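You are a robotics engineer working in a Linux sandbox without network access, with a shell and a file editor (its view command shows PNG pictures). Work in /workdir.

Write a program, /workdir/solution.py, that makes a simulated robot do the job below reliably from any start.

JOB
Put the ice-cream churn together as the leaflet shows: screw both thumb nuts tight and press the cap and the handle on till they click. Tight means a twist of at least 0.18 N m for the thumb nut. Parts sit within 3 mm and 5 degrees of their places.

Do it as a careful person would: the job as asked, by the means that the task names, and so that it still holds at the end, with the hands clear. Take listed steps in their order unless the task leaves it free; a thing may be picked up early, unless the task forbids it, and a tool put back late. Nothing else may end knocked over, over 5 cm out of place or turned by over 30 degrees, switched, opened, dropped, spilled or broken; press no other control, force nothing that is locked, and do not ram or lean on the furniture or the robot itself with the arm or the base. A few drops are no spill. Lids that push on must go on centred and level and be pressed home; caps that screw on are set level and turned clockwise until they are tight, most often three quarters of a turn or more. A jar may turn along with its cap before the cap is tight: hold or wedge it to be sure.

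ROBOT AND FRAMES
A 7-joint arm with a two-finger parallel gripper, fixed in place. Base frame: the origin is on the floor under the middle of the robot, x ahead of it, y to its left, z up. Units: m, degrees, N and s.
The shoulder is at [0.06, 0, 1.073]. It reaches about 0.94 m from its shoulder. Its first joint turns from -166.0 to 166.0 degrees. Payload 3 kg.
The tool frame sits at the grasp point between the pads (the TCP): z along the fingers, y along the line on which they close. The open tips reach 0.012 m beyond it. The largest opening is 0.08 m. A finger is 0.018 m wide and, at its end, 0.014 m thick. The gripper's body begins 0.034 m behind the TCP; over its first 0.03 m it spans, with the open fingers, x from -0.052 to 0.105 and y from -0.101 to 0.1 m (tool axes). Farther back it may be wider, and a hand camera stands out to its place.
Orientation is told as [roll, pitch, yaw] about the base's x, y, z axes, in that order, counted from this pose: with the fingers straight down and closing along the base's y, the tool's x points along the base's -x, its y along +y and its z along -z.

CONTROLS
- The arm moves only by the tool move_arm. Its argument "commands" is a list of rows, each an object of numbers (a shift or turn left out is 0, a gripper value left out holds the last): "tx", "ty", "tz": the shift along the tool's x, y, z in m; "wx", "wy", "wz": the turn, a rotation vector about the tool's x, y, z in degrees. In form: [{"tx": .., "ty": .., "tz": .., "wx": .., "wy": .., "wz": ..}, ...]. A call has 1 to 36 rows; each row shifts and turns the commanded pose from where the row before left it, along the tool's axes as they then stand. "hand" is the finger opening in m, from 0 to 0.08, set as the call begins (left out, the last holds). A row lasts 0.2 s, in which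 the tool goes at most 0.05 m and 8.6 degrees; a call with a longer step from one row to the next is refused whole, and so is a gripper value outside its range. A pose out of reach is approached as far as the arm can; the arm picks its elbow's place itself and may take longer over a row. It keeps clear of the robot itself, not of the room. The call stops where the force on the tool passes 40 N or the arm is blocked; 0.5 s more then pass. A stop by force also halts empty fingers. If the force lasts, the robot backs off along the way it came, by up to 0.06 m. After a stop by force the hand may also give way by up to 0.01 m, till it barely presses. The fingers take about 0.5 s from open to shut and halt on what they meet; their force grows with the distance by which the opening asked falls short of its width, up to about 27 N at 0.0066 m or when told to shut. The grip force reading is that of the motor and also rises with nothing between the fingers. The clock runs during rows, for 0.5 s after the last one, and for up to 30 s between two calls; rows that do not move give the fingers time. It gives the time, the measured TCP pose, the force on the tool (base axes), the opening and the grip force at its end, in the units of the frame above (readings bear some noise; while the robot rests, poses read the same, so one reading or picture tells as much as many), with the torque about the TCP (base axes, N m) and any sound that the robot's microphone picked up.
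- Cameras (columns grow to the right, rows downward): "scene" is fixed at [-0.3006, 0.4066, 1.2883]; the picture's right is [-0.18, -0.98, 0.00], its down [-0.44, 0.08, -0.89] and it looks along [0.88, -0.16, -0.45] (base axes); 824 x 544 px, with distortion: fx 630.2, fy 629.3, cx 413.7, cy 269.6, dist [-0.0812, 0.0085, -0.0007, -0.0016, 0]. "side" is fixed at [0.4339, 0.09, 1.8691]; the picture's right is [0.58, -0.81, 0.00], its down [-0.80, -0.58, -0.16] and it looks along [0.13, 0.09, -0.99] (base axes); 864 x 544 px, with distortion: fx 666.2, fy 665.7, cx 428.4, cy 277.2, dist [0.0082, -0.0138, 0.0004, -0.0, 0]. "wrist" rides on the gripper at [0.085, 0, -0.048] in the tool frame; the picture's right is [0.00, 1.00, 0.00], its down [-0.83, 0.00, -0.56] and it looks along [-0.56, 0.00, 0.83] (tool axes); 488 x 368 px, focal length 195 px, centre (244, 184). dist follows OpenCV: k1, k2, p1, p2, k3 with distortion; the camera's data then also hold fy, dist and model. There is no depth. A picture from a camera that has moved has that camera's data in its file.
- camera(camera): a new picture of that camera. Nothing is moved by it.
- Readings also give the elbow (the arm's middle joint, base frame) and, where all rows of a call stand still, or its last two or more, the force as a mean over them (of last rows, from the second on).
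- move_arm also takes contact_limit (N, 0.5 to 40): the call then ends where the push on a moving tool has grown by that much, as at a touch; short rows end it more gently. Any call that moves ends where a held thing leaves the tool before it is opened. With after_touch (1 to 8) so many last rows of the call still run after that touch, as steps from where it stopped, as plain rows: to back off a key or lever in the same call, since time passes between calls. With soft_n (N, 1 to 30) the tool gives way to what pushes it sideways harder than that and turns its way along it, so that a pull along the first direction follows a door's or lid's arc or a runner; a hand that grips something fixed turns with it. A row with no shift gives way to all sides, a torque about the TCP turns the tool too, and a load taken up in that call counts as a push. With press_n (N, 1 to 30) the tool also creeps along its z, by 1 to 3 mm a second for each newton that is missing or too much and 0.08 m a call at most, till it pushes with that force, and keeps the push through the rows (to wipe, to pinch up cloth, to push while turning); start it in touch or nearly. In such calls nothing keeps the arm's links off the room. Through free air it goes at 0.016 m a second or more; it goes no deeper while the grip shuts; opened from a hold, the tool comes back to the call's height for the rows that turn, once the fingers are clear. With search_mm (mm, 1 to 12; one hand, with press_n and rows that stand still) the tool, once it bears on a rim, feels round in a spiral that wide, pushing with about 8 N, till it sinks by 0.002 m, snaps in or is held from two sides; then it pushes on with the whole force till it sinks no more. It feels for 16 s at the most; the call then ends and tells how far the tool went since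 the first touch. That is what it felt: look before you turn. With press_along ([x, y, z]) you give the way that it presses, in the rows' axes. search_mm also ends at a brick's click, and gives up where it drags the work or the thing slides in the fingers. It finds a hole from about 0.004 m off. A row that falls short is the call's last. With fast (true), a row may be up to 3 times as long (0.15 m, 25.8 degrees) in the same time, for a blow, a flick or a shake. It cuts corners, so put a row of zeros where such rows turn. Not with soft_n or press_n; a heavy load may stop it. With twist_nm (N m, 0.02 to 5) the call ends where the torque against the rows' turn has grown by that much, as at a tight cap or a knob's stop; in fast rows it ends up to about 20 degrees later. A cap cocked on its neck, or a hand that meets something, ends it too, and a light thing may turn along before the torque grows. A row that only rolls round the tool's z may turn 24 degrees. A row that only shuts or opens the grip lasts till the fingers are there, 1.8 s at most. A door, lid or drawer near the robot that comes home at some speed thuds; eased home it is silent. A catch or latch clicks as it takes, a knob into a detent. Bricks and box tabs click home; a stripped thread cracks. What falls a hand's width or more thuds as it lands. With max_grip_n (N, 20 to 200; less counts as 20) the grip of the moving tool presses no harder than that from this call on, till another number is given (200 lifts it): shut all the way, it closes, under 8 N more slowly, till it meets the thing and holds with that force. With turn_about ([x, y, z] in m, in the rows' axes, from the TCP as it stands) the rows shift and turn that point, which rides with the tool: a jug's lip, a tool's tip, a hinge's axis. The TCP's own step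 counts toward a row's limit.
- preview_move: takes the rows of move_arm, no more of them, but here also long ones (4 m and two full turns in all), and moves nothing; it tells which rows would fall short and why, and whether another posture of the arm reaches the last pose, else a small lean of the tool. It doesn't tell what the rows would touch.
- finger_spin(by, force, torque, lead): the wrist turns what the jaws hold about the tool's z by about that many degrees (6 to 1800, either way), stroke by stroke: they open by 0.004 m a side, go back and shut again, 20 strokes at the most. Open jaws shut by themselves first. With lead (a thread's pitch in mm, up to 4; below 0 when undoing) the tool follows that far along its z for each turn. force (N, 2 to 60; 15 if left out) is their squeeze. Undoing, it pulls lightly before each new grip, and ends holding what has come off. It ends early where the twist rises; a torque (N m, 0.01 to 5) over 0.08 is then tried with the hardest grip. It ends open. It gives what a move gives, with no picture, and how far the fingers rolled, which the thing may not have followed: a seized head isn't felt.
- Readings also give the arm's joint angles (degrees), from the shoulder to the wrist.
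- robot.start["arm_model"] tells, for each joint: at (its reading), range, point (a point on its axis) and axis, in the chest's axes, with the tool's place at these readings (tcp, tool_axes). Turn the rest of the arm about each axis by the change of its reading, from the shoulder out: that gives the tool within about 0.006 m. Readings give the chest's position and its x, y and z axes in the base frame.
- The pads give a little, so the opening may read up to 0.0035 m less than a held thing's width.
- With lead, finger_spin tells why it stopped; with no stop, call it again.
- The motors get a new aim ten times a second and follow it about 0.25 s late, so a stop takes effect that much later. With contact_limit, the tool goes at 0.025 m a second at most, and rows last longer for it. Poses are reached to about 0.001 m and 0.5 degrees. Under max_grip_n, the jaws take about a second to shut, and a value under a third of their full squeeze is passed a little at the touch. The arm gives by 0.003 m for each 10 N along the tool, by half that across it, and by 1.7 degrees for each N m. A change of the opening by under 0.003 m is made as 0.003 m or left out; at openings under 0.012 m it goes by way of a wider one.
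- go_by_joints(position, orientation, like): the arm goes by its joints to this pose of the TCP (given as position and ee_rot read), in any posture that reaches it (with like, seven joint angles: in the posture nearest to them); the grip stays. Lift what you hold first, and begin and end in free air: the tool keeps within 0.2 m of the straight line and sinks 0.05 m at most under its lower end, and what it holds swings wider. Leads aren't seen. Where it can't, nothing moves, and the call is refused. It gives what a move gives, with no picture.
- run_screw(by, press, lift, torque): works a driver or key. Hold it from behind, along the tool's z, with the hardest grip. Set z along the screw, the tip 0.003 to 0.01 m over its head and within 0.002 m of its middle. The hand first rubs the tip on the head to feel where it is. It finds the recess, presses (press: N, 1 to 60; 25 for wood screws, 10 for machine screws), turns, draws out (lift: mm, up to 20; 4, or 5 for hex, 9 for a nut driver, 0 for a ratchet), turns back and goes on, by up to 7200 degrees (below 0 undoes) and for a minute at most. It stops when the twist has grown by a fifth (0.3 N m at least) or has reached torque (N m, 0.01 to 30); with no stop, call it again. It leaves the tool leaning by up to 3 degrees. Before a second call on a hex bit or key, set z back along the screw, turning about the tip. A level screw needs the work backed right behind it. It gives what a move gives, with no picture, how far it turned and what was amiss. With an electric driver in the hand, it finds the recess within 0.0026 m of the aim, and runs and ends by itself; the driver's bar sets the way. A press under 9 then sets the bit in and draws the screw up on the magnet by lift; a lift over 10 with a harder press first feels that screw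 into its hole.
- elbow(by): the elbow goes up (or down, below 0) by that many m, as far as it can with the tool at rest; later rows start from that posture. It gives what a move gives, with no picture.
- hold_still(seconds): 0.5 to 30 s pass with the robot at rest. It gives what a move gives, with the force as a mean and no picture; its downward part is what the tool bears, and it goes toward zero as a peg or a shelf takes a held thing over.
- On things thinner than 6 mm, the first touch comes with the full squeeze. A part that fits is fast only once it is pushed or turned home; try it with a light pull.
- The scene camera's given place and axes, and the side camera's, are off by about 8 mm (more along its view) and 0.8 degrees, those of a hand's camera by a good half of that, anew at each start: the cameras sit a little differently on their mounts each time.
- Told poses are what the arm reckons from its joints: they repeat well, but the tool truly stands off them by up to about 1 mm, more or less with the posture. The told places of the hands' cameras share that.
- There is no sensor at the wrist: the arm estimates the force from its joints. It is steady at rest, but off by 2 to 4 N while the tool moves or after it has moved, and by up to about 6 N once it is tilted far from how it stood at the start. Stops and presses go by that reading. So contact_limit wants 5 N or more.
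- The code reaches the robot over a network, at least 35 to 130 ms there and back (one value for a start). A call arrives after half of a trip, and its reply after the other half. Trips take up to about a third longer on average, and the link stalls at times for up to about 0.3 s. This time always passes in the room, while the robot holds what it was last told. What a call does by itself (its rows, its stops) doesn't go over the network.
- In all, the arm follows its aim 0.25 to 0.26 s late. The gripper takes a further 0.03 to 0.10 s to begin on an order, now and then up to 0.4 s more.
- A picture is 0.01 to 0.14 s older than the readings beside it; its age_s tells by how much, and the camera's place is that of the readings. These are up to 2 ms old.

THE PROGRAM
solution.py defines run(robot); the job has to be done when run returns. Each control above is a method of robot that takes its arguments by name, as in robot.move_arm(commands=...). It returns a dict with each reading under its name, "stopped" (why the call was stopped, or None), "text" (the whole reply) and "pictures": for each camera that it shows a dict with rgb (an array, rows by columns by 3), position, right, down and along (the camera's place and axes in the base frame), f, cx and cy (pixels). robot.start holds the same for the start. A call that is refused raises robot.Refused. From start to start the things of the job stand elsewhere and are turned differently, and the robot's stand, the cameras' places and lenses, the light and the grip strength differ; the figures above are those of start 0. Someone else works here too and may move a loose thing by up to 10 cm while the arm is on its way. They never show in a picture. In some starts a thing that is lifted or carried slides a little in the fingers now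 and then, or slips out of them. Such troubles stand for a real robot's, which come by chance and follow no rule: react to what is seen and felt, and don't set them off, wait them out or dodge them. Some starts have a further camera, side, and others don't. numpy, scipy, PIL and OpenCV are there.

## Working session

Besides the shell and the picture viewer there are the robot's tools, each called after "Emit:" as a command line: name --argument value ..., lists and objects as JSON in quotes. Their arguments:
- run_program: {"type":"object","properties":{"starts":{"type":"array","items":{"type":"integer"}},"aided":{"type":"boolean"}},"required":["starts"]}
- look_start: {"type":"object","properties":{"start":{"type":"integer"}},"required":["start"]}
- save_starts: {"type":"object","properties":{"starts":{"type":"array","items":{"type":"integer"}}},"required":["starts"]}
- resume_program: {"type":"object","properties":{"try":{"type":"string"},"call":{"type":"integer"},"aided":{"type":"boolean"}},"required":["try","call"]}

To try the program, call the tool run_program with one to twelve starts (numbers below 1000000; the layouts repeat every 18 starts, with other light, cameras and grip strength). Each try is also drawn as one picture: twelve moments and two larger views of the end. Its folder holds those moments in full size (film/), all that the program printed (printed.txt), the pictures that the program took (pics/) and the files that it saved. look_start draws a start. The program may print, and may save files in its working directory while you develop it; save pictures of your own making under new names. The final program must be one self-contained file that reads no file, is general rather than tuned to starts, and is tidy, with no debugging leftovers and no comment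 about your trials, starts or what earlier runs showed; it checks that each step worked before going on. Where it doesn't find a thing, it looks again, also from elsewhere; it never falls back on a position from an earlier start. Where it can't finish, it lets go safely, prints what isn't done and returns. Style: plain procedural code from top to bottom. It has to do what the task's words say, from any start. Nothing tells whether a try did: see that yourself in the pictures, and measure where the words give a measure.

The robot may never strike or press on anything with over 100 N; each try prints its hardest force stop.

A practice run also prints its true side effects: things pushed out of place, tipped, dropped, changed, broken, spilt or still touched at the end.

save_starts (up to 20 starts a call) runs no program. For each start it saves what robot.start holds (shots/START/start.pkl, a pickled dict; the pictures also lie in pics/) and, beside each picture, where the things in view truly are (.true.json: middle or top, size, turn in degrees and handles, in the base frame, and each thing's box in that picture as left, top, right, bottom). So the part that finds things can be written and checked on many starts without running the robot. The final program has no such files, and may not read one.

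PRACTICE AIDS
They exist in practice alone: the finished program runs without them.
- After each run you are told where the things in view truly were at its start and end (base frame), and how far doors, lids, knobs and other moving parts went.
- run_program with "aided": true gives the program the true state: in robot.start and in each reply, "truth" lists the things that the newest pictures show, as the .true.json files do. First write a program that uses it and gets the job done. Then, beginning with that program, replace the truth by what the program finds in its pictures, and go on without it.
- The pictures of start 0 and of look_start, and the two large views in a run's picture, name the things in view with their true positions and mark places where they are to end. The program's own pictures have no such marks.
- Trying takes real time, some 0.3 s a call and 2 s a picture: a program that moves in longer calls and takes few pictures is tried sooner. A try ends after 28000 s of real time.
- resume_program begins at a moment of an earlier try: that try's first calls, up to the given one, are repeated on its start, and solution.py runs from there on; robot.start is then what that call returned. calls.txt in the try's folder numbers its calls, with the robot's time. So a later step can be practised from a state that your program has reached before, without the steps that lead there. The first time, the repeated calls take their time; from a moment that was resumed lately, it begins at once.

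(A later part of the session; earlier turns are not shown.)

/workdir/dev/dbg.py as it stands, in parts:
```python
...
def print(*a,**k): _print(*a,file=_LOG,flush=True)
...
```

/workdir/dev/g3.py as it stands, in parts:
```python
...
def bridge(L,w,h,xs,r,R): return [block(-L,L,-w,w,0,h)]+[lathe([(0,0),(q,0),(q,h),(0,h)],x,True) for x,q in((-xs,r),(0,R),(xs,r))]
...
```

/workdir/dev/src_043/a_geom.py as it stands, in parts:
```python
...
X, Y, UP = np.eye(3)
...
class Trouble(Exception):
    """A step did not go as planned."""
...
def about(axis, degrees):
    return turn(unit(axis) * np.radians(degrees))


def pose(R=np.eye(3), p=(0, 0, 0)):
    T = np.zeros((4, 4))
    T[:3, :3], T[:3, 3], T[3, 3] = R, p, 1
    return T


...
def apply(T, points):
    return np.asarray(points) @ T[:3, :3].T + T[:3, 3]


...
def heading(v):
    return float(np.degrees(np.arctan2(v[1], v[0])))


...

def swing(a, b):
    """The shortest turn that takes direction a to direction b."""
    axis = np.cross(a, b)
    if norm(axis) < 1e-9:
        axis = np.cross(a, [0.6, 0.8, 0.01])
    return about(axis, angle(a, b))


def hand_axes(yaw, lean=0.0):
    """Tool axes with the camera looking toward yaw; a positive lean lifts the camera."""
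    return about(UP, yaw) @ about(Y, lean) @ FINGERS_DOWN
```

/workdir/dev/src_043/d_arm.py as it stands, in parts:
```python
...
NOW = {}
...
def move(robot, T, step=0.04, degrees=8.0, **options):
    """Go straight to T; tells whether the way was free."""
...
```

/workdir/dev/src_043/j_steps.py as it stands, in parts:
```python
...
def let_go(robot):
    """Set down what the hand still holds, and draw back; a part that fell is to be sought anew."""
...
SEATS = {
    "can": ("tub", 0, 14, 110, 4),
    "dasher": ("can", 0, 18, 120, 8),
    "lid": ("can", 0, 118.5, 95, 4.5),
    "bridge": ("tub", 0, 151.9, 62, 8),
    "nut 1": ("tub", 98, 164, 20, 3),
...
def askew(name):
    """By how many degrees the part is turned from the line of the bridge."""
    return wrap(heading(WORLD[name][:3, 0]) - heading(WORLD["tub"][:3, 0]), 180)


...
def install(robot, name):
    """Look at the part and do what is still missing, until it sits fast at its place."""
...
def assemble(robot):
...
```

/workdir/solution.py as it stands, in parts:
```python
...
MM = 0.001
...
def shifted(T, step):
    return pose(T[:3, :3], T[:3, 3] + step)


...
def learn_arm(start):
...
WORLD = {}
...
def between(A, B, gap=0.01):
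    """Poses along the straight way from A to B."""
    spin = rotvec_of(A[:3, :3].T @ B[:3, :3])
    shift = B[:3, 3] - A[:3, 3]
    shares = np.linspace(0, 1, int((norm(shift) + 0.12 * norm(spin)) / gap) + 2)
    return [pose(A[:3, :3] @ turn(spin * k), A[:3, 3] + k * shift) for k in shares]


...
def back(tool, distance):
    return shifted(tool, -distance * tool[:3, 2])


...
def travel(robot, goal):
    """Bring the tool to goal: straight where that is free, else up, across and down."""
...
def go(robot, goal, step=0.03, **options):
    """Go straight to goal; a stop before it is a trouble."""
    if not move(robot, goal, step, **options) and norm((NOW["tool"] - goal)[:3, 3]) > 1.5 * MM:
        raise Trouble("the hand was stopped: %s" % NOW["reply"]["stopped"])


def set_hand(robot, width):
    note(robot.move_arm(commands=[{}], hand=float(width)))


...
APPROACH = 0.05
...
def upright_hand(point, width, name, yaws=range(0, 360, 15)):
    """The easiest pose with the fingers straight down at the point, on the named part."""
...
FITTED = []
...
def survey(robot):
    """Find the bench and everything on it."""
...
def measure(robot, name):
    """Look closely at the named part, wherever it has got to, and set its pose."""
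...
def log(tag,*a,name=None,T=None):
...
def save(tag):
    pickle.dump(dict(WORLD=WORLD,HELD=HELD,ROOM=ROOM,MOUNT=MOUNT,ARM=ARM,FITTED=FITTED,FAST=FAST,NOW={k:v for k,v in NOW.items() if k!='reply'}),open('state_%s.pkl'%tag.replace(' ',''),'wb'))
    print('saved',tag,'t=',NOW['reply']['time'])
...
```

```bash
cd /workdir; cat src/j_steps.py
```

```text
# ---------------------------------------------------------------- moving a part

def still_held():
    return NOW["width"] > 1.5 * MM


def follow_grip(name, view):
    """See whether the held part has slid down or swung between the pads, and note how it sits."""
    if not still_held():
        raise Trouble("it slipped out of the fingers")
    kind, tool, grip = kind_of(name), view["tool"], HELD[name]
    axis, others = tool[:3, 1], neighbours(name, tool @ grip)
    down = unit(np.cross(axis, np.cross(axis, UP)))
    arm = tool[:3, :3] @ apply(grip, SHAPES[kind]["middle"])
    sight, small = unit(tool[:3, 3] + arm - view["T"][:3, 3]), kind in SMALL
    freedom, swings = np.array([[*down, 0, 0, 0]]), (0,)
    end_on = small and abs(sight @ (tool @ grip)[:3, 2]) > 0.9
    if abs(np.cross(arm, down) @ axis) > 8 * MM and not end_on:
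        freedom, swings = np.vstack([freedom, [*np.cross(axis, arm), *axis]]), (0, 8, -8, 16, -16)
    slides, options = np.arange(0, min(SHAPES[kind]["high"][2] / 2, 0.016), 3 * MM), []
    for slide, swung in product(slides, swings):
        guess = shifted(tool @ pose(about(Y, swung)) @ grip, slide * down)
        T, score = fit(kind, guess, [view], (3, 2, 1.5), freedom, others, down)
        change = inv(tool) @ T @ inv(grip)
        slid, swung = tool[:3, :3] @ change[:3, 3] @ down, angle(change[:3, 2], UP)
        slipped = slid > 1.3 * MM or swung > 2.5
        options.append((score - 5 * abs(slid) - 0.006 * swung - 0.02 * slipped, score, slipped, T))
    _, score, slipped, T = max(options, key=lambda option: option[0])
    change = inv(tool) @ T @ inv(grip)  #D
    log("  in hand %.2f slid %.1f swung %.1f" % (score, tool[:3, :3] @ change[:3, 3] @ down * 1000, np.degrees(rotvec_of(change[:3, :3])[1])), "w%.1f" % (NOW["width"] * 1000), "believed", versus(name, tool @ grip))  #D
    if score < (0.23 if small else 0.12):
        raise Trouble("it is not seen in the fingers")
    slipped = slipped and not (small and sight @ down > 0.94)
    if slipped:
        HELD[name] = inv(tool) @ T
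        log("  SLIPPED")  #D
    return slipped


def refit_grip(name, view):
    """Find how a part sits in the hand after the shutting fingers have turned it."""
    T = view["tool"] @ HELD[name]
    fits = [fit(kind_of(name), T @ pose(p=shift * MM * X), [view], (10, 6, 4, 2.5, 1.5))
            for shift in (-12, -6, 0, 6, 12)]
    HELD[name] = inv(view["tool"]) @ max(fits, key=lambda f: f[1])[0]
    log("  refit", [round(f[1], 2) for f in fits], versus(name, view["tool"] @ HELD[name]))  #D


def pick(robot, name, plan):
    """Take the part as planned and lift it."""
    kind, take, lying = kind_of(name), plan["take"], WORLD[name]
    set_hand(robot, plan["opening"])
    travel(robot, back(take, APPROACH))
    T, score = fit(kind, lying, [snap(robot)], (2.5, 1.5), SLIDING, neighbours(name, lying))
    log("  before", score, T[:3, 3] - WORLD[name][:3, 3])  #D
    if score < 0.2 or norm((T - lying)[:3, 3]) > 2 * MM:
        raise Trouble("it is no longer where it was")
    go(robot, back(take, 0.03), 0.005, contact_limit=8)
    go(robot, take, 0.002, contact_limit=8)
    set_hand(robot, 0.0)
    miss = (inv(take) @ NOW["tool"])[:3, 3]
    log("  shut", miss, state())  #D
    taken = still_held() and abs(NOW["width"] - plan["width"]) < 3 * MM
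    if taken and in_churn(name):
        taken = move(robot, shifted(NOW["tool"], 6 * MM * UP), MM, contact_limit=10)
    if not taken:
        set_hand(robot, plan["opening"])
        raise Trouble("it could not be taken")
    MISSED.pop(name, None)
    HELD[name], WORLD[name] = shifted(plan["grip"], -miss * [1, 0, 1]), take @ plan["grip"]
    go(robot, shifted(take, 0.015 * UP), 0.003)
    go(robot, shifted(take, plan["lift"] * UP), 0.008)
    view = snap(robot)
    if kind in SKEWS and angle(lying[:3, 1], WORLD[name][:3, 1]) > 5:
        refit_grip(name, view)
    follow_grip(name, view)


def lower(robot, name, goal, slack):
    """Feed the held part down until it bears; where it catches, try a little to each side."""
    rings = [(0, 1), (0.8, 5), (1.6, 8)] + [(2.4, 12)] * (name == "dasher")
    nudges = [pose(p=p) for radius, count in rings for p in circle(radius * MM, 0, count)]
    if name == "crank":
        nudges[1:1] = [pose(about(UP, twist)) for twist in (5, -5, 10, -10)]

    def height():
        return (NOW["tool"] @ HELD[name] - goal)[2, 3]

    for count, nudge in enumerate(nudges):
        if count:
            free = height() + 3 * MM
            go(robot, shifted(NOW["tool"], 3 * MM * UP))
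            go(robot, shifted(goal @ nudge @ inv(HELD[name]), free * UP))
        move(robot, shifted(goal @ nudge @ inv(HELD[name]), -7 * MM * UP), MM, contact_limit=6)
        log("  lowered", count, (NOW["tool"] @ HELD[name] - goal)[:3, 3], state())  #D
        if height() > slack or not still_held():
            follow_grip(name, snap(robot))
        if height() < -6 * MM:
            raise Trouble("nothing was felt under it")
        if height() < slack:
            return
    if name not in ("can", "dasher") or height() > 0.02:
        raise Trouble("it did not go home")


def press(robot, name):
    """Push down ever harder, until the part clicks."""
    start = NOW["tool"]
    down = (-start[2, :3]).tolist()
    for force in (10, 15, 20, 25, 30):
        note(robot.move_arm(commands=[{}] * 10, press_n=force, press_along=down))
        log("  pressed", force, NOW["tool"][:3, 3] - start[:3, 3], state())  #D
        if any("snap" in sound or "click" in sound for sound in HEARD):
            FAST.add(name)
            HEARD.clear()
            break
        if (start - NOW["tool"])[2, 3] > 0.015:
            break


def release(robot, name, opening):
    WORLD[name] = NOW["tool"] @ HELD.pop(name)
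    set_hand(robot, opening)
    go(robot, back(NOW["tool"], 0.015), 0.003)
    go(robot, back(NOW["tool"], APPROACH - 0.015), 0.01)


def deliver(robot, name, goal, rise, opening):
    """Carry the held part over its goal, lower it and let it go."""
    over = shifted(goal, rise * UP)
    into_churn = goal[2, 3] > ROOM["table"] + 0.012 and norm((goal - WORLD["tub"])[:2, 3]) < 0.11
    travel(robot, over @ inv(HELD[name]))
    for _ in range(3):
        go(robot, over @ inv(HELD[name]))
        view = snap(robot)
        if not follow_grip(name, view):
            break
    if into_churn:
        T, score = fit_tub([view], (3, 2, 1.5))
        log("  hover tub", score, T[:3, 3] - WORLD["tub"][:3, 3], versus("tub", WORLD["tub"]))  #D
        if score < 0.15 or norm((T - WORLD["tub"])[:3, 3]) > 2 * MM:
            raise Trouble("the tub is no longer where it was")
    lower(robot, name, goal, (SEATS[name][4] if into_churn else 6 if name == "dasher" else 20) * MM)
    if into_churn and name == "cap":
        press(robot, name)
    release(robot, name, opening)


def carry(robot, name, plan):
    """Move the part as planned; one that can't be left at its goal is set down in the open."""
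    try:
        pick(robot, name, plan)
        deliver(robot, name, plan["goal"], plan["rise"], plan["release"])
    except Trouble as trouble:
        log("  carry:", trouble, state())  #D
        if name in HELD and still_held():
            off = (NOW["tool"] @ HELD[name] - plan["goal"])[:3, 3]
            if norm(off[:2]) < 0.01 and off[2] < plan["rise"]:
                go(robot, shifted(NOW["tool"], (plan["rise"] - off[2]) * UP), 0.003)
            returning = WORLD[name], plan["lift"], plan["opening"]
            deliver(robot, name, *(plan_setting_down(name) or returning))
        raise


def let_go(robot):
    """Set down what the hand still holds, and draw back; a part that fell is to be sought anew."""
    for name in list(HELD):
        if still_held():
            floor = shifted(NOW["tool"], (ROOM["table"] - NOW["tool"][2, 3]) * UP)
            move(robot, floor, 2 * MM, contact_limit=6)
            set_hand(robot, min(NOW["width"] + 0.012, 0.08))
            WORLD[name] = NOW["tool"] @ HELD.pop(name)
        elif norm((NOW["tool"] @ HELD.pop(name) - seat_of(name))[:2, 3]) < 0.012:
            WORLD[name] = seat_of(name)
        else:
            del WORLD[name]
    move(robot, back(NOW["tool"], 0.03), 0.005, contact_limit=8)


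# ---------------------------------------------------------------- the assembly

# name: (the part it is centred on, x and z of its place on the tub, the height it is lowered from,
#        the height under which it has entered), mm
SEATS = {
    "can": ("tub", 0, 14, 110, 4),
    "dasher": ("can", 0, 18, 120, 8),
    "lid": ("can", 0, 118.5, 95, 4.5),
    "bridge": ("tub", 0, 151.9, 62, 8),
    "nut 1": ("tub", 98, 164, 20, 3),
    "nut 2": ("tub", -98, 164, 20, 3),
    "bush": ("bridge", 0, 153.8, 60, 4),
    "crank": ("bush", 0, 175.3, 38, 7),
    "cap": ("bush", 0, 194.5, 20, 4.5),
    "handle": ("crank", 61, 185, 30, 8),
}
THREAD = 7 * MM
FAST = set()
SET_ASIDE = set()


def top_of(name):
    return apply(WORLD[name], SHAPES[kind_of(name)]["high"] * UP)


def askew(name):
    """By how many degrees the part is turned from the line of the bridge."""
    return wrap(heading(WORLD[name][:3, 0]) - heading(WORLD["tub"][:3, 0]), 180)


def seat_of(name):
    """The pose that the part is to end in."""
    base, x, z = SEATS[name][:3]
    if name == "handle":
        return WORLD[base] @ pose(p=[PIN_X, 0, 10 * MM])
    R = about(UP, askew("dasher") if name == "crank" else 0)
    T = WORLD["tub"] @ pose(R, [x * MM, 0, z * MM])
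    return shifted(T, (top_of(base) - top_of("tub")) * [1, 1, 0])


def height_over_seat(name):
    """How far the part stands over its place; infinite if it is beside it, tilted or turned."""
    kind, T, seat = kind_of(name), WORLD[name], seat_of(name)
    off = T[:3, 3] - seat[:3, 3]
    if kind != "crank":
        off = middle_of(name) - apply(seat, SHAPES[kind]["middle"])
    yaw = wrap(heading(T[:3, 0]) - heading(seat[:3, 0]), 180 if kind == "bridge" else 360)
    log("  off seat", name, off, angle(T[:3, 2], seat[:3, 2]), float(yaw))  #D
    turned = abs(yaw) > {"dasher": 3, "bridge": 3, "crank": 25}.get(kind, 360)
    tilted = angle(T[:3, 2], seat[:3, 2]) > (3 if SHAPES[kind]["size"] > 0.1 else 6)
    return np.inf if norm(off[:2]) > 3 * MM or tilted or turned else off[2]


def loose_near(name):
    """The parts still to be fitted that lie close to the named one, nearest first."""
    gaps = {other: norm(cloud_of(other) - middle_of(name), axis=1).min()
            for other in SEATS if other != name and other not in FITTED}
    return [other for other in sorted(gaps, key=gaps.get) if gaps[other] < 0.15]


def hemmed_in(name):
    """Whether only its loose neighbours keep the part from being taken."""
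    away = {other: WORLD.pop(other) for other in loose_near(name)}
    plan = plan_restanding(name, 0.04) if away else None
    WORLD.update(away)
    return plan is not None


def set_aside(robot, name):
    """Move the nearest neighbour of the part that can be taken; tells whether there was one."""
    for other in loose_near(name):
        if other != "dasher" and (other, name) not in SET_ASIDE:
            SET_ASIDE.add((other, name))
            measure(robot, other)
            plan = plan_restanding(other, 0.04)
            if plan:
                log("plan", other, "aside", desc(plan["take"]), "->", desc(plan["goal"]))  #D
                carry(robot, other, plan)
                return True
    return False


def drag(robot, name):
    """Drag the part under a fingertip to a better spot; tells whether there was a way to."""
    plan = None if in_churn(name) else plan_drag(name)
    if not plan:
        return False
    opening, start, end = plan
    log("plan", name, "drag", opening, desc(start), "->", desc(end))  #D
    set_hand(robot, opening)
    travel(robot, back(start, APPROACH))
    go(robot, start, 0.002, contact_limit=8)
    move(robot, shifted(start, -9 * MM * UP), MM, contact_limit=5)
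    log("  touched", (NOW["tool"] - start)[:3, 3], state())  #D
    move(robot, shifted(NOW["tool"], (end - start)[:3, 3]), 0.003,
         press_n=5, press_along=(-start[2, :3]).tolist())
    log("  dragged", (NOW["tool"] - start)[:3, 3], state())  #D
    WORLD[name] = shifted(WORLD[name], (NOW["tool"] - start)[:3, 3] * [1, 1, 0])
    go(robot, back(NOW["tool"], APPROACH), 0.005)
    return True


def make_room(robot, name):
    """Get a part that can't be taken free of its neighbours, or within reach."""
    for remedy in (set_aside, drag) if hemmed_in(name) else (drag, set_aside):
        if remedy(robot, name):
            return
    raise Trouble("it can't be taken where it lies")


def fetch(robot, name):
    """Bring the part to its place, or first stand it where a grip for that can be had."""
    kind, seat, rise = kind_of(name), seat_of(name), SEATS[name][3] * MM
    if kind == "nut":
        seat = shifted(seat, THREAD * UP)
    lift = max(seat[2, 3] + rise - WORLD[name][2, 3], 0.02) if in_churn(name) else 0.04
    spins = range(0, 360, 30) if SHAPES[kind]["round"] else (0, 180) if kind == "bridge" else (0,)
    options = grip_options(name, GRIPS[kind], STEEPEST[kind])
    plan = plan_move(name, options, lift, [[spun(seat, spin) for spin in spins]], rise)
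    if not plan:
        log("restanding")  #D
        DEAD_ENDS.setdefault(name, []).append(WORLD[name])
        plan = plan_restanding(name, lift)
    if not plan:
        return make_room(robot, name)
    log("plan", name, round(float(plan["cost"]), 1), desc(plan["take"]), "->", desc(plan["goal"] @ inv(plan["grip"])), plan["grip"][:3, 3], "goal tilt %.0f" % angle(plan["goal"][:3, 2], UP))  #D
    FAST.discard(name)
    HEARD.clear()
    carry(robot, name, plan)


def screw_down(robot, name):
    """Turn the nut until it is tight; one that was tight too early is first undone a little."""
    tool = upright_hand(top_of(name) - MM * UP, 0.042, name)
    lowest = seat_of(name)[2, 3] + 14.5 * MM
    set_hand(robot, 0.042)
    travel(robot, back(tool, 0.03))
    go(robot, tool, 0.002, contact_limit=8)
    if name in FAST:
        FAST.discard(name)
        note(robot.finger_spin(by=-360, force=60, lead=-1.25))
    for _ in range(6):
        reply = note(robot.finger_spin(by=720, force=60, torque=0.3, lead=1.25))
        log("  spun", reply["fingers rolled"], NOW["tool"][:3, 3] - seat_of(name)[:3, 3], state()[:90])  #D
        if "torque asked for" in (reply["stopped"] or ""):
            FAST.add(name)
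            break
        if NOW["tool"][2, 3] < lowest:
            go(robot, shifted(NOW["tool"], (lowest + MM - NOW["tool"][2, 3]) * UP))
    WORLD[name] = seat_of(name)
    go(robot, back(NOW["tool"], 0.04), 0.008)


def press_home(robot, name):
    """Push on the part with the shut fingertips until it clicks."""
    tool = upright_hand(top_of(name) + 0.014 * UP, 0.0, name)
    set_hand(robot, 0.0)
    travel(robot, back(tool, 0.02))
    go(robot, tool, 0.004, contact_limit=8)
    press(robot, name)
    go(robot, back(tool, 0.03), 0.005)


def straighten_crank(robot):
    """Where the crank has got turned from the line of the bridge, set it back by its hub."""
    for _ in range(3):
        measure(robot, "crank")
        log("  crank askew", float(askew("crank")))  #D
        if abs(askew("crank")) < 2.5:
            return
        hub = apply(WORLD["crank"], 15 * MM * UP)
        sides = heading(WORLD["crank"][:3, 0]), heading(-WORLD["crank"][:3, 0])
        tool = upright_hand(hub, 0.04, "crank", sides)
        set_hand(robot, 0.04)
        travel(robot, back(tool, APPROACH))
        go(robot, tool, 0.002, contact_limit=8)
        set_hand(robot, 0.0)
        go(robot, tool @ pose(about(UP, askew("crank"))), degrees=2)
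        change = NOW["tool"] @ inv(tool)
        for name in {"crank", "handle"} & set(FITTED):
            WORLD[name] = change @ WORLD[name]
        set_hand(robot, 0.04)
        go(robot, back(NOW["tool"], APPROACH), 0.005)
        set_hand(robot, 0.08)


def install(robot, name):
    """Look at the part and do what is still missing, until it sits fast at its place."""
    fasten = {"nut": screw_down, "cap": press_home, "handle": press_home}.get(kind_of(name))
    troubles = 0
    for attempt in range(14):
        try:
            set_hand(robot, 0.08)
            for lost in set(SEATS) - set(WORLD) - {name}:
                measure(robot, lost)
            if troubles > 1 and name in WORLD:
                for other in loose_near(name):
                    measure(robot, other)
            measure(robot, name)
            if attempt and not in_churn(name):
                measure(robot, SEATS[name][0])
            height = height_over_seat(name)
            if height < 2 * MM and (name in FAST or not fasten):
                return
            if fasten and height < THREAD + 3 * MM:
                fasten(robot, name)
            else:
                fetch(robot, name)
            troubles = 0
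        except (Trouble, robot.Refused) as trouble:
            print("%s: %s; trying again" % (name, trouble))
            log("TROUBLE", state())  #D
            troubles += 1
            let_go(robot)
            if troubles == 7:
                break
    raise Trouble("the %s could not be fitted" % name)


def run(robot):
    learn_arm(robot.start)
    try:
        survey(robot)
        save("survey")  #D
        assemble(robot)
        print("The churn is put together.")
    except (Trouble, robot.Refused) as trouble:
        missing = [name for name in SEATS if name not in FITTED] or ["the last check of the crank"]
        print("Stopped: %s. Not done: %s." % (trouble, ", ".join(missing)))
    move(robot, shifted(NOW["tool"], 0.05 * UP), 0.01, contact_limit=8)


def assemble(robot):
    for name in SEATS:
        if name in FITTED: continue  #D
        install(robot, name)
        FITTED.append(name)
        if name in ("cap", "handle"):
            straighten_crank(robot)
        save(name)  #D
```

```bash
cd /workdir; python3 - <<'E'
p='src/j_steps.py'
s=open(p).read()
a='''        if score < 0.15 or norm((T - WORLD["tub"])[:3, 3]) > 2 * MM:
'''
b='''        if 0 < score < 0.15 or norm((T - WORLD["tub"])[:3, 3]) > 2 * MM:
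'''
assert a in s; s=s.replace(a,b)
a='''    if score < (0.23 if small else 0.12):
'''
b='''    if score < (0.17 if kind == "handle" else 0.21 if small else 0.12):
'''
assert a in s; s=s.replace(a,b)
a='''    move(robot, shifted(NOW["tool"], (end - start)[:3, 3]), 0.003,
         press_n=5, press_along=(-start[2, :3]).tolist())
'''
b='''    level = NOW["tool"][2, 3]
    for tool in between(start, end)[1:]:
        move(robot, shifted(NOW["tool"], (tool - NOW["tool"])[:3, 3] * [1, 1, 0]), 0.004,
             press_n=5, press_along=(-start[2, :3]).tolist())
        if NOW["tool"][2, 3] < level - 6 * MM:
            break
'''
assert a in s; s=s.replace(a,b)
open(p,'w').write(s)
p='src/d_arm.py'
s=open(p).read().rstrip('\n')+'\n'
open(p,'w').write(s)
E
./build.sh; awk 'length>100' solution.py; grep -n '#D\|log(\|save(\|desc(\|versus(\|state(' solution.py; wc -l solution.py
python3 - <<'E'
import ast,re,collections
src=open('/workdir/solution.py').read()
t=ast.parse(src)
names=collections.Counter(n.id for n in ast.walk(t) if isinstance(n,ast.Name) and isinstance(n.ctx,ast.Load))
top=[]
for n in t.body:
    if isinstance(n,(ast.FunctionDef,ast.ClassDef)): top.append(n.name)
    elif isinstance(n,ast.Assign):
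        for x in n.targets:
            top+= [y.id for y in ast.walk(x) if isinstance(y,ast.Name)]
    elif isinstance(n,(ast.Import,ast.ImportFrom)):
        top+=[a.asname or a.name for a in n.names]
print('unused top', [n for n in top if not names[n]])
print('dups', [n for n,c in collections.Counter(top).items() if c>1])
import builtins
for f in ast.walk(t):
    if isinstance(f,ast.FunctionDef):
        st={n.id for n in ast.walk(f) if isinstance(n,ast.Name) and isinstance(n.ctx,ast.Store)}
        ld={n.id for n in ast.walk(f) if isinstance(n,ast.Name) and isinstance(n.ctx,ast.Load)}
        ar={a.arg for a in f.args.args}
        u=[x for x in (st|ar)-ld if x!='_']
        if u: print(f.name,'unused',u)
for f in t.body:
    if isinstance(f,ast.FunctionDef):
        st={n.id for n in ast.walk(f) if isinstance(n,ast.Name) and isinstance(n.ctx,ast.Store)}
        st|={a.arg for a in ast.walk(f) if isinstance(a,ast.arg)}|{g.name for g in ast.walk(f) if isinstance(g,ast.FunctionDef)}|{h.name for h in ast.walk(f) if isinstance(h,ast.ExceptHandler)}
        ld={n.id for n in ast.walk(f) if isinstance(n,ast.Name) and isinstance(n.ctx,ast.Load)}
        u=[x for x in ld-st-set(top) if not hasattr(builtins,x)]
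        if u: print(f.name,'undefined',u)
E
grep -n -B3 -A1 '^# ------' solution.py | head -80; cat dev/dbg.py
```

```text
203:    r, g, b = cv2.split(np.log(cv2.GaussianBlur(np.float32(picture["rgb"]), (0, 0), 0.6) + 8))
2120 solution.py
unused top ['swing', 'run']
dups []
add_shifted unused ['target']
24-    """A step did not go as planned."""
25-
26-
27:# ---------------------------------------------------------------- geometry
28-
--
82-    return about(UP, yaw) @ about(Y, lean) @ FINGERS_DOWN
83-
84-
85:# ---------------------------------------------------------------- shapes (given in mm)
86-
--
191-}
192-
193-
194:# ---------------------------------------------------------------- fitting shapes to pictures
195-
--
360-    return T, float(np.average(weight * np.exp(-0.5 * (offset / 0.7) ** 2), weights=telling))
361-
362-
363:# ---------------------------------------------------------------- the camera's mount
364-
--
422-    return T
423-
424-
425:# ---------------------------------------------------------------- the arm
426-
--
548-        return all(move(robot, tool) for tool in way + [T])
549-
550-
551:# ---------------------------------------------------------------- keeping clear
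552-
--
672-               + [part_gap(name, T @ grip, points) for T in tools for name, grip in HELD.items()])
673-
674-
675:# ---------------------------------------------------------------- getting about and looking
676-
--
795-            and norm(middle_of(other) - middle) < 0.04 + 1.2 * SHAPES[kind_of(other)]["size"]]
796-
797-
798:# ---------------------------------------------------------------- searching the bench
799-
--
1183-    return max(finds, key=lambda find: find[1], default=(None, 0.0))
1184-
1185-
1186:# ---------------------------------------------------------------- choosing how to hold a part
1187-
--
1510-    return pose(hand_axes(min(options)[1]), point)
1511-
1512-
1513:# ---------------------------------------------------------------- finding and measuring the things
1514-
--
1718-    raise Trouble("the %s could not be measured" % name)
1719-
1720-
1721:# ---------------------------------------------------------------- moving a part
1722-
--
1887-    move(robot, back(NOW["tool"], 0.03), 0.005, contact_limit=8)
1888-
1889-
1890:# ---------------------------------------------------------------- the assembly
1891-

# ---- dev helpers
import pickle, os, time, traceback
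np.set_printoptions(precision=2,suppress=True,linewidth=170)
NAMES={'churn tub':'tub','churn can':'can','churn dasher':'dasher','can lid':'lid','churn bridge':'bridge','white bush':'bush','red crank':'crank','thumb nut':'nut','shaft cap':'cap','crank handle':'handle','crank board':'wide board','dasher board':'narrow board','leaflet':'leaflet'}
_LOG=open('log.txt','w'); _print=print
def print(*a,**k): _print(*a,file=_LOG,flush=True)
PICS=[]; TRUTH={}; T00=time.process_time(); CALLS=[0]
def snap(robot):
    note(robot.hold_still(seconds=0.5))
    r=robot.camera(camera="wrist"); p=r["pictures"]["wrist"]
    PICS.append(dict(pic=p,tool=NOW['tool'].copy(),width=NOW['width'],truth=r.get('truth'),world={k:v.copy() for k,v in WORLD.items()},held=dict(HELD),mount=MOUNT['error'].copy()))
    seen={}
    for t in r.get('truth') or []: seen.setdefault(NAMES.get(t['name']),[]).append(t)
    for k,ts in seen.items():
        old=TRUTH.get(k,[])
        if k=='nut' and len(ts)==1 and old:
            far=[o for o in old if norm(np.subtract(o['centre'],ts[0]['centre']))>0.02]; ts=ts+far[-1:]
        elif k and k!='nut' and old and k not in HELD and ts[0]['centre'][2]>old[0]['centre'][2]-0.015 and norm(np.subtract(old[0]['centre'],ts[0]['centre']))>0.004: print('      truth: %s moved'%k,old[0]['centre'],'->',ts[0]['centre'])
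        TRUTH[k]=ts
    return make_view(p, NOW["tool"], NOW["width"])
def desc(T): return '%s t%.1f h%.0f y%.1f'%((T[:3,3]*1000).round(1),angle(T[:3,2],UP),heading(T[:3,2]),heading(T[:3,0]))
def versus(name,T):
    k=kind_of(name); m=apply(T,SHAPES[k]['middle'])
    if k not in TRUTH: return ''
    t=min(TRUTH[k],key=lambda t:norm(m-t['centre']))
    return '| err %s true t%s y%s'%(((m-t['centre'])*1000).round(1),t['tilt'],t['yaw'])
def log(tag,*a,name=None,T=None):
    out=[]
    for x in a:
        if isinstance(x,np.ndarray) and x.shape==(4,4): out.append(desc(x))
        elif isinstance(x,np.ndarray): out.append(str((x*1000).round(1)))
        elif isinstance(x,float): out.append('%.2f'%x)
        else: out.append(str(x))
    if name:
        T=WORLD.get(name) if T is None else T
        if T is not None: out+=[desc(T),versus(name,T)]
    print('[%.0f c%.0f p%d]'%(NOW['reply']['time'],time.process_time()-T00,len(PICS)-1),tag,name or '',*out,flush=True)
def save(tag):
    pickle.dump(dict(WORLD=WORLD,HELD=HELD,ROOM=ROOM,MOUNT=MOUNT,ARM=ARM,FITTED=FITTED,FAST=FAST,NOW={k:v for k,v in NOW.items() if k!='reply'}),open('state_%s.pkl'%tag.replace(' ',''),'wb'))
    print('saved',tag,'t=',NOW['reply']['time'])
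def restore(robot,path):
    for k,v in pickle.load(open(path,'rb')).items():
        if k=='FITTED': FITTED[:]=v
        else: globals()[k].update(v)
    note(robot.hold_still(seconds=0.5))
def state():
    r=NOW['reply']; extra=[l for l in r['text'].split('\n') if not l.startswith(('time','position','ee_rot','wrist_force','torque','gripper_','joint angles','elbow','chest','truth','joints allow','stopped in','mean f'))]
    return 'F%s w%.1f %s %s'%(r['wrist_force'],r['gripper_width']*1000,(r['stopped'] or '')[:70],extra or '')
_run=globals().get('run')
def run(robot):
    try: (globals().get('xrun') or _run)(robot)
    except Exception: print(traceback.format_exc()); _print(traceback.format_exc()[-300:])
    finally:
        pickle.dump(PICS,open('pics.pkl','wb')); save('end')
```

```bash
cd /workdir; grep -ln 'swing(' dev/*.py src/*.py; python3 - <<'E'
p='src/a_geom.py'
s=open(p).read()
i=s.index('def swing('); j=s.index('def hand_axes(')
s=s[:i]+s[j:]
open(p,'w').write(s)

p='src/j_steps.py'
s=open(p).read()
i=s.index('def straighten_crank('); j=s.index('def install(')
s=s[:i]+'''def turn_crank(robot):
    """Take the crank by its hub and turn it back into the line of the bridge."""
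    hub = apply(WORLD["crank"], 15 * MM * UP)
    sides = heading(WORLD["crank"][:3, 0]), heading(-WORLD["crank"][:3, 0])
    tool = upright_hand(hub, 0.04, "crank", sides)
    set_hand(robot, 0.04)
    travel(robot, back(tool, APPROACH))
    go(robot, tool, 0.002, contact_limit=8)
    set_hand(robot, 0.0)
    move(robot, tool @ pose(about(UP, askew("crank"))), degrees=2)
    change = NOW["tool"] @ inv(tool)
    for name in {"crank", "handle"} & set(FITTED):
        WORLD[name] = change @ WORLD[name]
    set_hand(robot, 0.04)
    go(robot, back(NOW["tool"], APPROACH), 0.005)


def straighten_crank(robot):
    """Check that the crank lies along the bridge, else turn it back; tells whether it does."""
    for _ in range(4):
        try:
            set_hand(robot, 0.08)
            measure(robot, "crank")
            log("  crank askew", float(askew("crank")))  #D
            if abs(askew("crank")) < 2.5:
                return True
            turn_crank(robot)
        except (Trouble, robot.Refused) as trouble:
            print("crank: %s; trying again" % trouble)
            let_go(robot)
    return False


'''+s[j:]
i=s.index('def run(robot):')
s=s[:i]+'''def assemble(robot):
    for name in SEATS:
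        if name in FITTED: continue  #D
        install(robot, name)
        FITTED.append(name)
        if name == "cap":
            straighten_crank(robot)
        save(name)  #D
    if not straighten_crank(robot):
        raise Trouble("the crank is out of line with the bridge")


def run(robot):
    learn_arm(robot.start)
    try:
        survey(robot)
        save("survey")  #D
        assemble(robot)
        print("The churn is put together.")
    except Exception as trouble:
        let_go(robot)
        missing = [name for name in SEATS if name not in FITTED] or ["setting the crank in line"]
        print("Stopped: %s. Not done: %s." % (trouble, ", ".join(missing)))
        traceback.print_exc(file=_LOG)  #D
    move(robot, shifted(NOW["tool"], 0.05 * UP), 0.01, contact_limit=8)
'''
a='''        except (Trouble, robot.Refused) as trouble:
            print("%s: %s; trying again" % (name, trouble))
'''
b='''        except (Trouble, ValueError, robot.Refused) as trouble:
            print("%s: %s; trying again" % (name, trouble))
'''
assert a in s; s=s.replace(a,b)
open(p,'w').write(s)
E
./build.sh; awk 'length>100' solution.py; tail -95 solution.py; ls runs | tail -3; ls runs/043* | head -30
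```

```text
dev/t_mc.py
src/a_geom.py
def press_home(robot, name):
    """Push on the part with the shut fingertips until it clicks."""
    tool = upright_hand(top_of(name) + 0.014 * UP, 0.0, name)
    set_hand(robot, 0.0)
    travel(robot, back(tool, 0.02))
    go(robot, tool, 0.004, contact_limit=8)
    press(robot, name)
    go(robot, back(tool, 0.03), 0.005)


def turn_crank(robot):
    """Take the crank by its hub and turn it back into the line of the bridge."""
    hub = apply(WORLD["crank"], 15 * MM * UP)
    sides = heading(WORLD["crank"][:3, 0]), heading(-WORLD["crank"][:3, 0])
    tool = upright_hand(hub, 0.04, "crank", sides)
    set_hand(robot, 0.04)
    travel(robot, back(tool, APPROACH))
    go(robot, tool, 0.002, contact_limit=8)
    set_hand(robot, 0.0)
    move(robot, tool @ pose(about(UP, askew("crank"))), degrees=2)
    change = NOW["tool"] @ inv(tool)
    for name in {"crank", "handle"} & set(FITTED):
        WORLD[name] = change @ WORLD[name]
    set_hand(robot, 0.04)
    go(robot, back(NOW["tool"], APPROACH), 0.005)


def straighten_crank(robot):
    """Check that the crank lies along the bridge, else turn it back; tells whether it does."""
    for _ in range(4):
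        try:
            set_hand(robot, 0.08)
            measure(robot, "crank")
            if abs(askew("crank")) < 2.5:
                return True
            turn_crank(robot)
        except (Trouble, robot.Refused) as trouble:
            print("crank: %s; trying again" % trouble)
            let_go(robot)
    return False


def install(robot, name):
    """Look at the part and do what is still missing, until it sits fast at its place."""
    fasten = {"nut": screw_down, "cap": press_home, "handle": press_home}.get(kind_of(name))
    troubles = 0
    for attempt in range(14):
        try:
            set_hand(robot, 0.08)
            for lost in set(SEATS) - set(WORLD) - {name}:
                measure(robot, lost)
            if troubles > 1 and name in WORLD:
                for other in loose_near(name):
                    measure(robot, other)
            measure(robot, name)
            if attempt and not in_churn(name):
                measure(robot, SEATS[name][0])
            height = height_over_seat(name)
            if height < 2 * MM and (name in FAST or not fasten):
                return
            if fasten and height < THREAD + 3 * MM:
                fasten(robot, name)
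            else:
                fetch(robot, name)
            troubles = 0
        except (Trouble, ValueError, robot.Refused) as trouble:
            print("%s: %s; trying again" % (name, trouble))
            troubles += 1
            let_go(robot)
            if troubles == 7:
                break
    raise Trouble("the %s could not be fitted" % name)


def assemble(robot):
    for name in SEATS:
        install(robot, name)
        FITTED.append(name)
        if name == "cap":
            straighten_crank(robot)
    if not straighten_crank(robot):
        raise Trouble("the crank is out of line with the bridge")


def run(robot):
    learn_arm(robot.start)
    try:
        survey(robot)
        assemble(robot)
        print("The churn is put together.")
    except Exception as trouble:
        let_go(robot)
        missing = [name for name in SEATS if name not in FITTED] or ["setting the crank in line"]
        print("Stopped: %s. Not done: %s." % (trouble, ", ".join(missing)))
    move(robot, shifted(NOW["tool"], 0.05 * UP), 0.01, contact_limit=8)
043_start105
043_start106
043_start93
runs/043_start100:
calls.txt
film
film.png
log.txt
pics
pics.pkl
printed.txt
solution.py
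state_bridge.pkl
state_bush.pkl
state_can.pkl
state_cap.pkl
state_crank.pkl
state_dasher.pkl
state_end.pkl
state_handle.pkl
state_lid.pkl
state_nut1.pkl
state_nut2.pkl
state_survey.pkl

runs/043_start103:
calls.txt
film
film.png
log.txt
pics
pics.pkl
printed.txt
```

Emit:
run_program --starts '[108,109,110,111,112,113]' --aided false

```text
start 108: the program ran to its end; ended at 1695 s after 828 calls; force stops 0; side effects: none; picture: runs/044_start108/film.png
truly, at the start (base frame, m): churn tub middle [0.593, 0.269, 0.829], turned -52.0 degrees; churn can middle [0.465, 0.113, 0.796], turned 50.0 degrees; churn dasher middle [0.359, 0.503, 0.843], turned -47.0 degrees; can lid middle [0.272, 0.351, 0.764], turned 12.0 degrees; churn bridge middle [0.82, 0.071, 0.756], turned 141.0 degrees; white bush middle [0.804, -0.008, 0.76], turned -49.0 degrees; red crank middle [0.749, -0.145, 0.758], turned 33.0 degrees; thumb nut middle [0.687, 0.058, 0.758], turned -90.0 degrees; thumb nut middle [0.673, 0.121, 0.758], turned -165.0 degrees; shaft cap middle [0.88, 0.11, 0.748], turned -40.0 degrees; crank handle middle [0.668, 0.005, 0.762], turned -34.0 degrees; dasher board middle [0.335, 0.419, 0.752], turned -47.0 degrees
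truly, at the end (base frame, m): churn tub middle [0.593, 0.269, 0.829], turned -52.0 degrees; churn can middle [0.592, 0.27, 0.81], turned 24.0 degrees; churn dasher middle [0.592, 0.27, 0.851], turned -52.0 degrees; can lid middle [0.593, 0.269, 0.872], turned -15.0 degrees; churn bridge middle [0.593, 0.27, 0.898], turned 128.0 degrees; white bush middle [0.593, 0.269, 0.904], turned -16.0 degrees; red crank middle [0.611, 0.245, 0.929], turned -52.0 degrees; thumb nut middle [0.532, 0.346, 0.912], turned -89.0 degrees; thumb nut middle [0.653, 0.192, 0.912], turned -171.0 degrees; shaft cap middle [0.593, 0.268, 0.943], turned 75.0 degrees; crank handle middle [0.631, 0.219, 0.944], turned -63.0 degrees; crank board middle [0.735, 0.025, 0.75], turned -49.0 degrees; leaflet middle [0.812, 0.478, 0.873], turned -43.0 degrees
nut 1: a pose is out of reach; trying again
nut 1: a pose is out of reach; trying again
nut 1: a pose is out of reach; trying again
The churn is put together.

start 109: the program ran to its end; ended at 1595 s after 752 calls; force stops 0; side effects: none; picture: runs/044_start109/film.png
truly, at the start (base frame, m): churn tub middle [0.581, 0.334, 0.829], turned -51.0 degrees; churn can middle [0.458, 0.203, 0.796], turned -146.0 degrees; churn dasher middle [0.372, 0.582, 0.843], turned -46.0 degrees; can lid middle [0.361, 0.432, 0.764], turned 32.0 degrees; churn bridge middle [0.906, 0.114, 0.756], turned -21.0 degrees; white bush middle [0.813, 0.071, 0.76], turned -45.0 degrees; red crank middle [0.701, 0.018, 0.765], turned -136.0 degrees; thumb nut middle [0.678, 0.217, 0.752], turned 15.0 degrees; thumb nut middle [0.513, 0.129, 0.748], turned 148.0 degrees; shaft cap middle [0.589, 0.145, 0.748], turned 162.0 degrees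; crank handle middle [0.838, -0.045, 0.752], turned -119.0 degrees; dasher board middle [0.348, 0.498, 0.752], turned -46.0 degrees
truly, at the end (base frame, m): churn tub middle [0.529, 0.416, 0.829], turned -64.0 degrees; churn can middle [0.529, 0.417, 0.81], turned 178.0 degrees; churn dasher middle [0.53, 0.417, 0.851], turned -62.0 degrees; can lid middle [0.53, 0.417, 0.872], turned -1.0 degrees; churn bridge middle [0.53, 0.416, 0.898], turned -63.0 degrees; white bush middle [0.53, 0.416, 0.905], turned -48.0 degrees; red crank middle [0.544, 0.389, 0.929], turned -63.0 degrees; thumb nut middle [0.486, 0.504, 0.912], turned -8.0 degrees; thumb nut middle [0.573, 0.328, 0.912], turned 118.0 degrees; shaft cap middle [0.53, 0.416, 0.943], turned 153.0 degrees; crank handle middle [0.559, 0.36, 0.944], turned 106.0 degrees; dasher board middle [0.334, 0.508, 0.752], turned -43.0 degrees; leaflet middle [0.79, 0.573, 0.873], turned -42.0 degrees
The churn is put together.

start 110: the program ran to its end; ended at 1382 s after 645 calls; force stops 0; side effects: none; picture: runs/044_start110/film.png
truly, at the start (base frame, m): churn tub middle [0.559, 0.469, 0.829], turned -48.0 degrees; churn can middle [0.316, 0.39, 0.796], turned -143.0 degrees; churn dasher middle [0.337, 0.667, 0.843], turned -52.0 degrees; can lid middle [0.155, 0.609, 0.761], turned -8.0 degrees; churn bridge middle [0.774, 0.265, 0.756], turned -47.0 degrees; white bush middle [0.774, 0.17, 0.76], turned -47.0 degrees; red crank middle [0.655, 0.092, 0.765], turned -87.0 degrees; thumb nut middle [0.501, 0.228, 0.748], turned 28.0 degrees; thumb nut middle [0.55, 0.186, 0.758], turned -77.0 degrees; shaft cap middle [0.667, 0.281, 0.758], turned 61.0 degrees; crank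 handle middle [0.602, 0.161, 0.762], turned -119.0 degrees
truly, at the end (base frame, m): churn tub middle [0.559, 0.469, 0.829], turned -48.0 degrees; churn can middle [0.558, 0.47, 0.81], turned 157.0 degrees; churn dasher middle [0.559, 0.47, 0.851], turned -47.0 degrees; can lid middle [0.559, 0.469, 0.872], turned -3.0 degrees; churn bridge middle [0.559, 0.469, 0.898], turned -48.0 degrees; white bush middle [0.56, 0.47, 0.905], turned -28.0 degrees; red crank middle [0.581, 0.448, 0.929], turned -47.0 degrees; thumb nut middle [0.624, 0.396, 0.912], turned 4.0 degrees; thumb nut middle [0.493, 0.542, 0.912], turned -80.0 degrees; shaft cap middle [0.56, 0.469, 0.943], turned 91.0 degrees; crank handle middle [0.603, 0.424, 0.944], turned -38.0 degrees; leaflet middle [0.748, 0.667, 0.873], turned -30.0 degrees; crank board middle [0.705, 0.2, 0.75], turned -47.0 degrees; dasher board middle [0.306, 0.585, 0.752], turned -52.0 degrees
The churn is put together.

start 111: the program ran to its end; ended at 2388 s after 1173 calls; force stops 0; side effects: none; picture: runs/044_start111/film.png
truly, at the start (base frame, m): churn tub middle [0.607, 0.279, 0.829], turned -50.0 degrees; churn can middle [0.506, 0.15, 0.796], turned -133.0 degrees; churn dasher middle [0.394, 0.556, 0.843], turned -39.0 degrees; can lid middle [0.525, 0.541, 0.762], turned -33.0 degrees; churn bridge middle [0.793, 0.206, 0.756], turned -122.0 degrees; white bush middle [0.849, 0.035, 0.76], turned -45.0 degrees; red crank middle [0.82, 0.101, 0.765], turned 4.0 degrees; thumb nut middle [0.929, 0.153, 0.748], turned -167.0 degrees; thumb nut middle [0.83, -0.066, 0.753], turned 51.0 degrees; shaft cap middle [0.773, -0.098, 0.758], turned 55.0 degrees; crank handle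 middle [0.874, 0.173, 0.757], turned 13.0 degrees
truly, at the end (base frame, m): churn tub middle [0.605, 0.279, 0.829], turned -50.0 degrees; churn can middle [0.606, 0.279, 0.81], turned 173.0 degrees; churn dasher middle [0.605, 0.279, 0.851], turned -50.0 degrees; can lid middle [0.605, 0.279, 0.872], turned -159.0 degrees; churn bridge middle [0.605, 0.279, 0.898], turned -50.0 degrees; white bush middle [0.605, 0.279, 0.904], turned -20.0 degrees; red crank middle [0.624, 0.256, 0.929], turned -50.0 degrees; thumb nut middle [0.668, 0.204, 0.912], turned 54.0 degrees; thumb nut middle [0.542, 0.354, 0.912], turned 55.0 degrees; shaft cap middle [0.605, 0.279, 0.943], turned 77.0 degrees; crank handle middle [0.96, 0.221, 0.752], turned -117.0 degrees; crank board middle [0.778, 0.064, 0.75], turned -45.0 degrees
nut 1: the arm was stopped on its way; trying again
nut 1: it is no longer where it was; trying again
nut 2: it slipped out of the fingers; trying again
handle: it can't be taken where it lies; trying again
handle: it can't be taken where it lies; trying again
handle: it can't be taken where it lies; trying again
handle: it can't be taken where it lies; trying again
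handle: it can't be taken where it lies; trying again
handle: it can't be taken where it lies; trying again
handle: it can't be taken where it lies; trying again
Stopped: the handle could not be fitted. Not done: handle.

start 112: the program ran to its end; ended at 1408 s after 636 calls; force stops 0; side effects: none; picture: runs/044_start112/film.png
truly, at the start (base frame, m): churn tub middle [0.478, 0.341, 0.829], turned -51.0 degrees; churn can middle [0.215, 0.418, 0.806], turned 109.0 degrees; churn dasher middle [0.224, 0.587, 0.843], turned -40.0 degrees; can lid middle [0.042, 0.519, 0.761], turned 49.0 degrees; churn bridge middle [0.689, 0.192, 0.756], turned -60.0 degrees; white bush middle [0.672, 0.071, 0.76], turned -45.0 degrees; red crank middle [0.272, 0.274, 0.755], turned 135.0 degrees; thumb nut middle [0.462, 0.144, 0.75], turned 83.0 degrees; thumb nut middle [0.4, 0.051, 0.748], turned -72.0 degrees; shaft cap middle [0.516, -0.069, 0.75], turned -55.0 degrees; crank handle middle [0.47, 0.007, 0.752], turned -169.0 degrees; crank board middle [0.601, 0.099, 0.75], turned -45.0 degrees
truly, at the end (base frame, m): churn tub middle [0.477, 0.34, 0.829], turned -50.0 degrees; churn can middle [0.477, 0.342, 0.81], turned 106.0 degrees; churn dasher middle [0.476, 0.341, 0.851], turned -50.0 degrees; can lid middle [0.476, 0.341, 0.872], turned 120.0 degrees; churn bridge middle [0.477, 0.341, 0.898], turned -51.0 degrees; white bush middle [0.476, 0.341, 0.904], turned -9.0 degrees; red crank middle [0.494, 0.318, 0.929], turned -50.0 degrees; thumb nut middle [0.54, 0.265, 0.912], turned 59.0 degrees; thumb nut middle [0.414, 0.416, 0.912], turned -48.0 degrees; shaft cap middle [0.475, 0.341, 0.943], turned 2.0 degrees;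 crank handle middle [0.515, 0.293, 0.945], turned 2.0 degrees; crank board middle [0.601, 0.099, 0.75], turned -45.0 degrees; leaflet middle [0.7, 0.547, 0.873], turned -43.0 degrees
The churn is put together.

start 113: the program ran to its end; ended at 1416 s after 666 calls; force stops 0; side effects: none; picture: runs/044_start113/film.png
truly, at the start (base frame, m): churn tub middle [0.541, 0.334, 0.829], turned -46.0 degrees; churn can middle [0.308, 0.402, 0.806], turned -42.0 degrees; churn dasher middle [0.289, 0.591, 0.843], turned -38.0 degrees; can lid middle [0.143, 0.501, 0.763], turned -122.0 degrees; churn bridge middle [0.739, 0.166, 0.756], turned -45.0 degrees; white bush middle [0.742, 0.071, 0.76], turned -45.0 degrees; red crank middle [0.631, -0.003, 0.765], turned 139.0 degrees; thumb nut middle [0.724, -0.033, 0.75], turned -56.0 degrees; thumb nut middle [0.607, 0.09, 0.758], turned 138.0 degrees; shaft cap middle [0.491, 0.066, 0.748], turned 165.0 degrees; crank handle middle [0.827, 0.149, 0.756], turned 17.0 degrees; crank board middle [0.672, 0.099, 0.75], turned -45.0 degrees
truly, at the end (base frame, m): churn tub middle [0.541, 0.333, 0.829], turned -45.0 degrees; churn can middle [0.54, 0.334, 0.81], turned -105.0 degrees; churn dasher middle [0.54, 0.333, 0.851], turned -46.0 degrees; can lid middle [0.54, 0.333, 0.872], turned -57.0 degrees; churn bridge middle [0.542, 0.333, 0.898], turned -45.0 degrees; white bush middle [0.541, 0.332, 0.905], turned -32.0 degrees; red crank middle [0.562, 0.31, 0.929], turned -46.0 degrees; thumb nut middle [0.471, 0.402, 0.912], turned -18.0 degrees; thumb nut middle [0.61, 0.264, 0.912], turned 136.0 degrees; shaft cap middle [0.541, 0.332, 0.943], turned -111.0 degrees; crank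 handle middle [0.584, 0.287, 0.944], turned -57.0 degrees; leaflet middle [0.742, 0.558, 0.873], turned -37.0 degrees; crank board middle [0.672, 0.099, 0.75], turned -45.0 degrees
The churn is put together.
```

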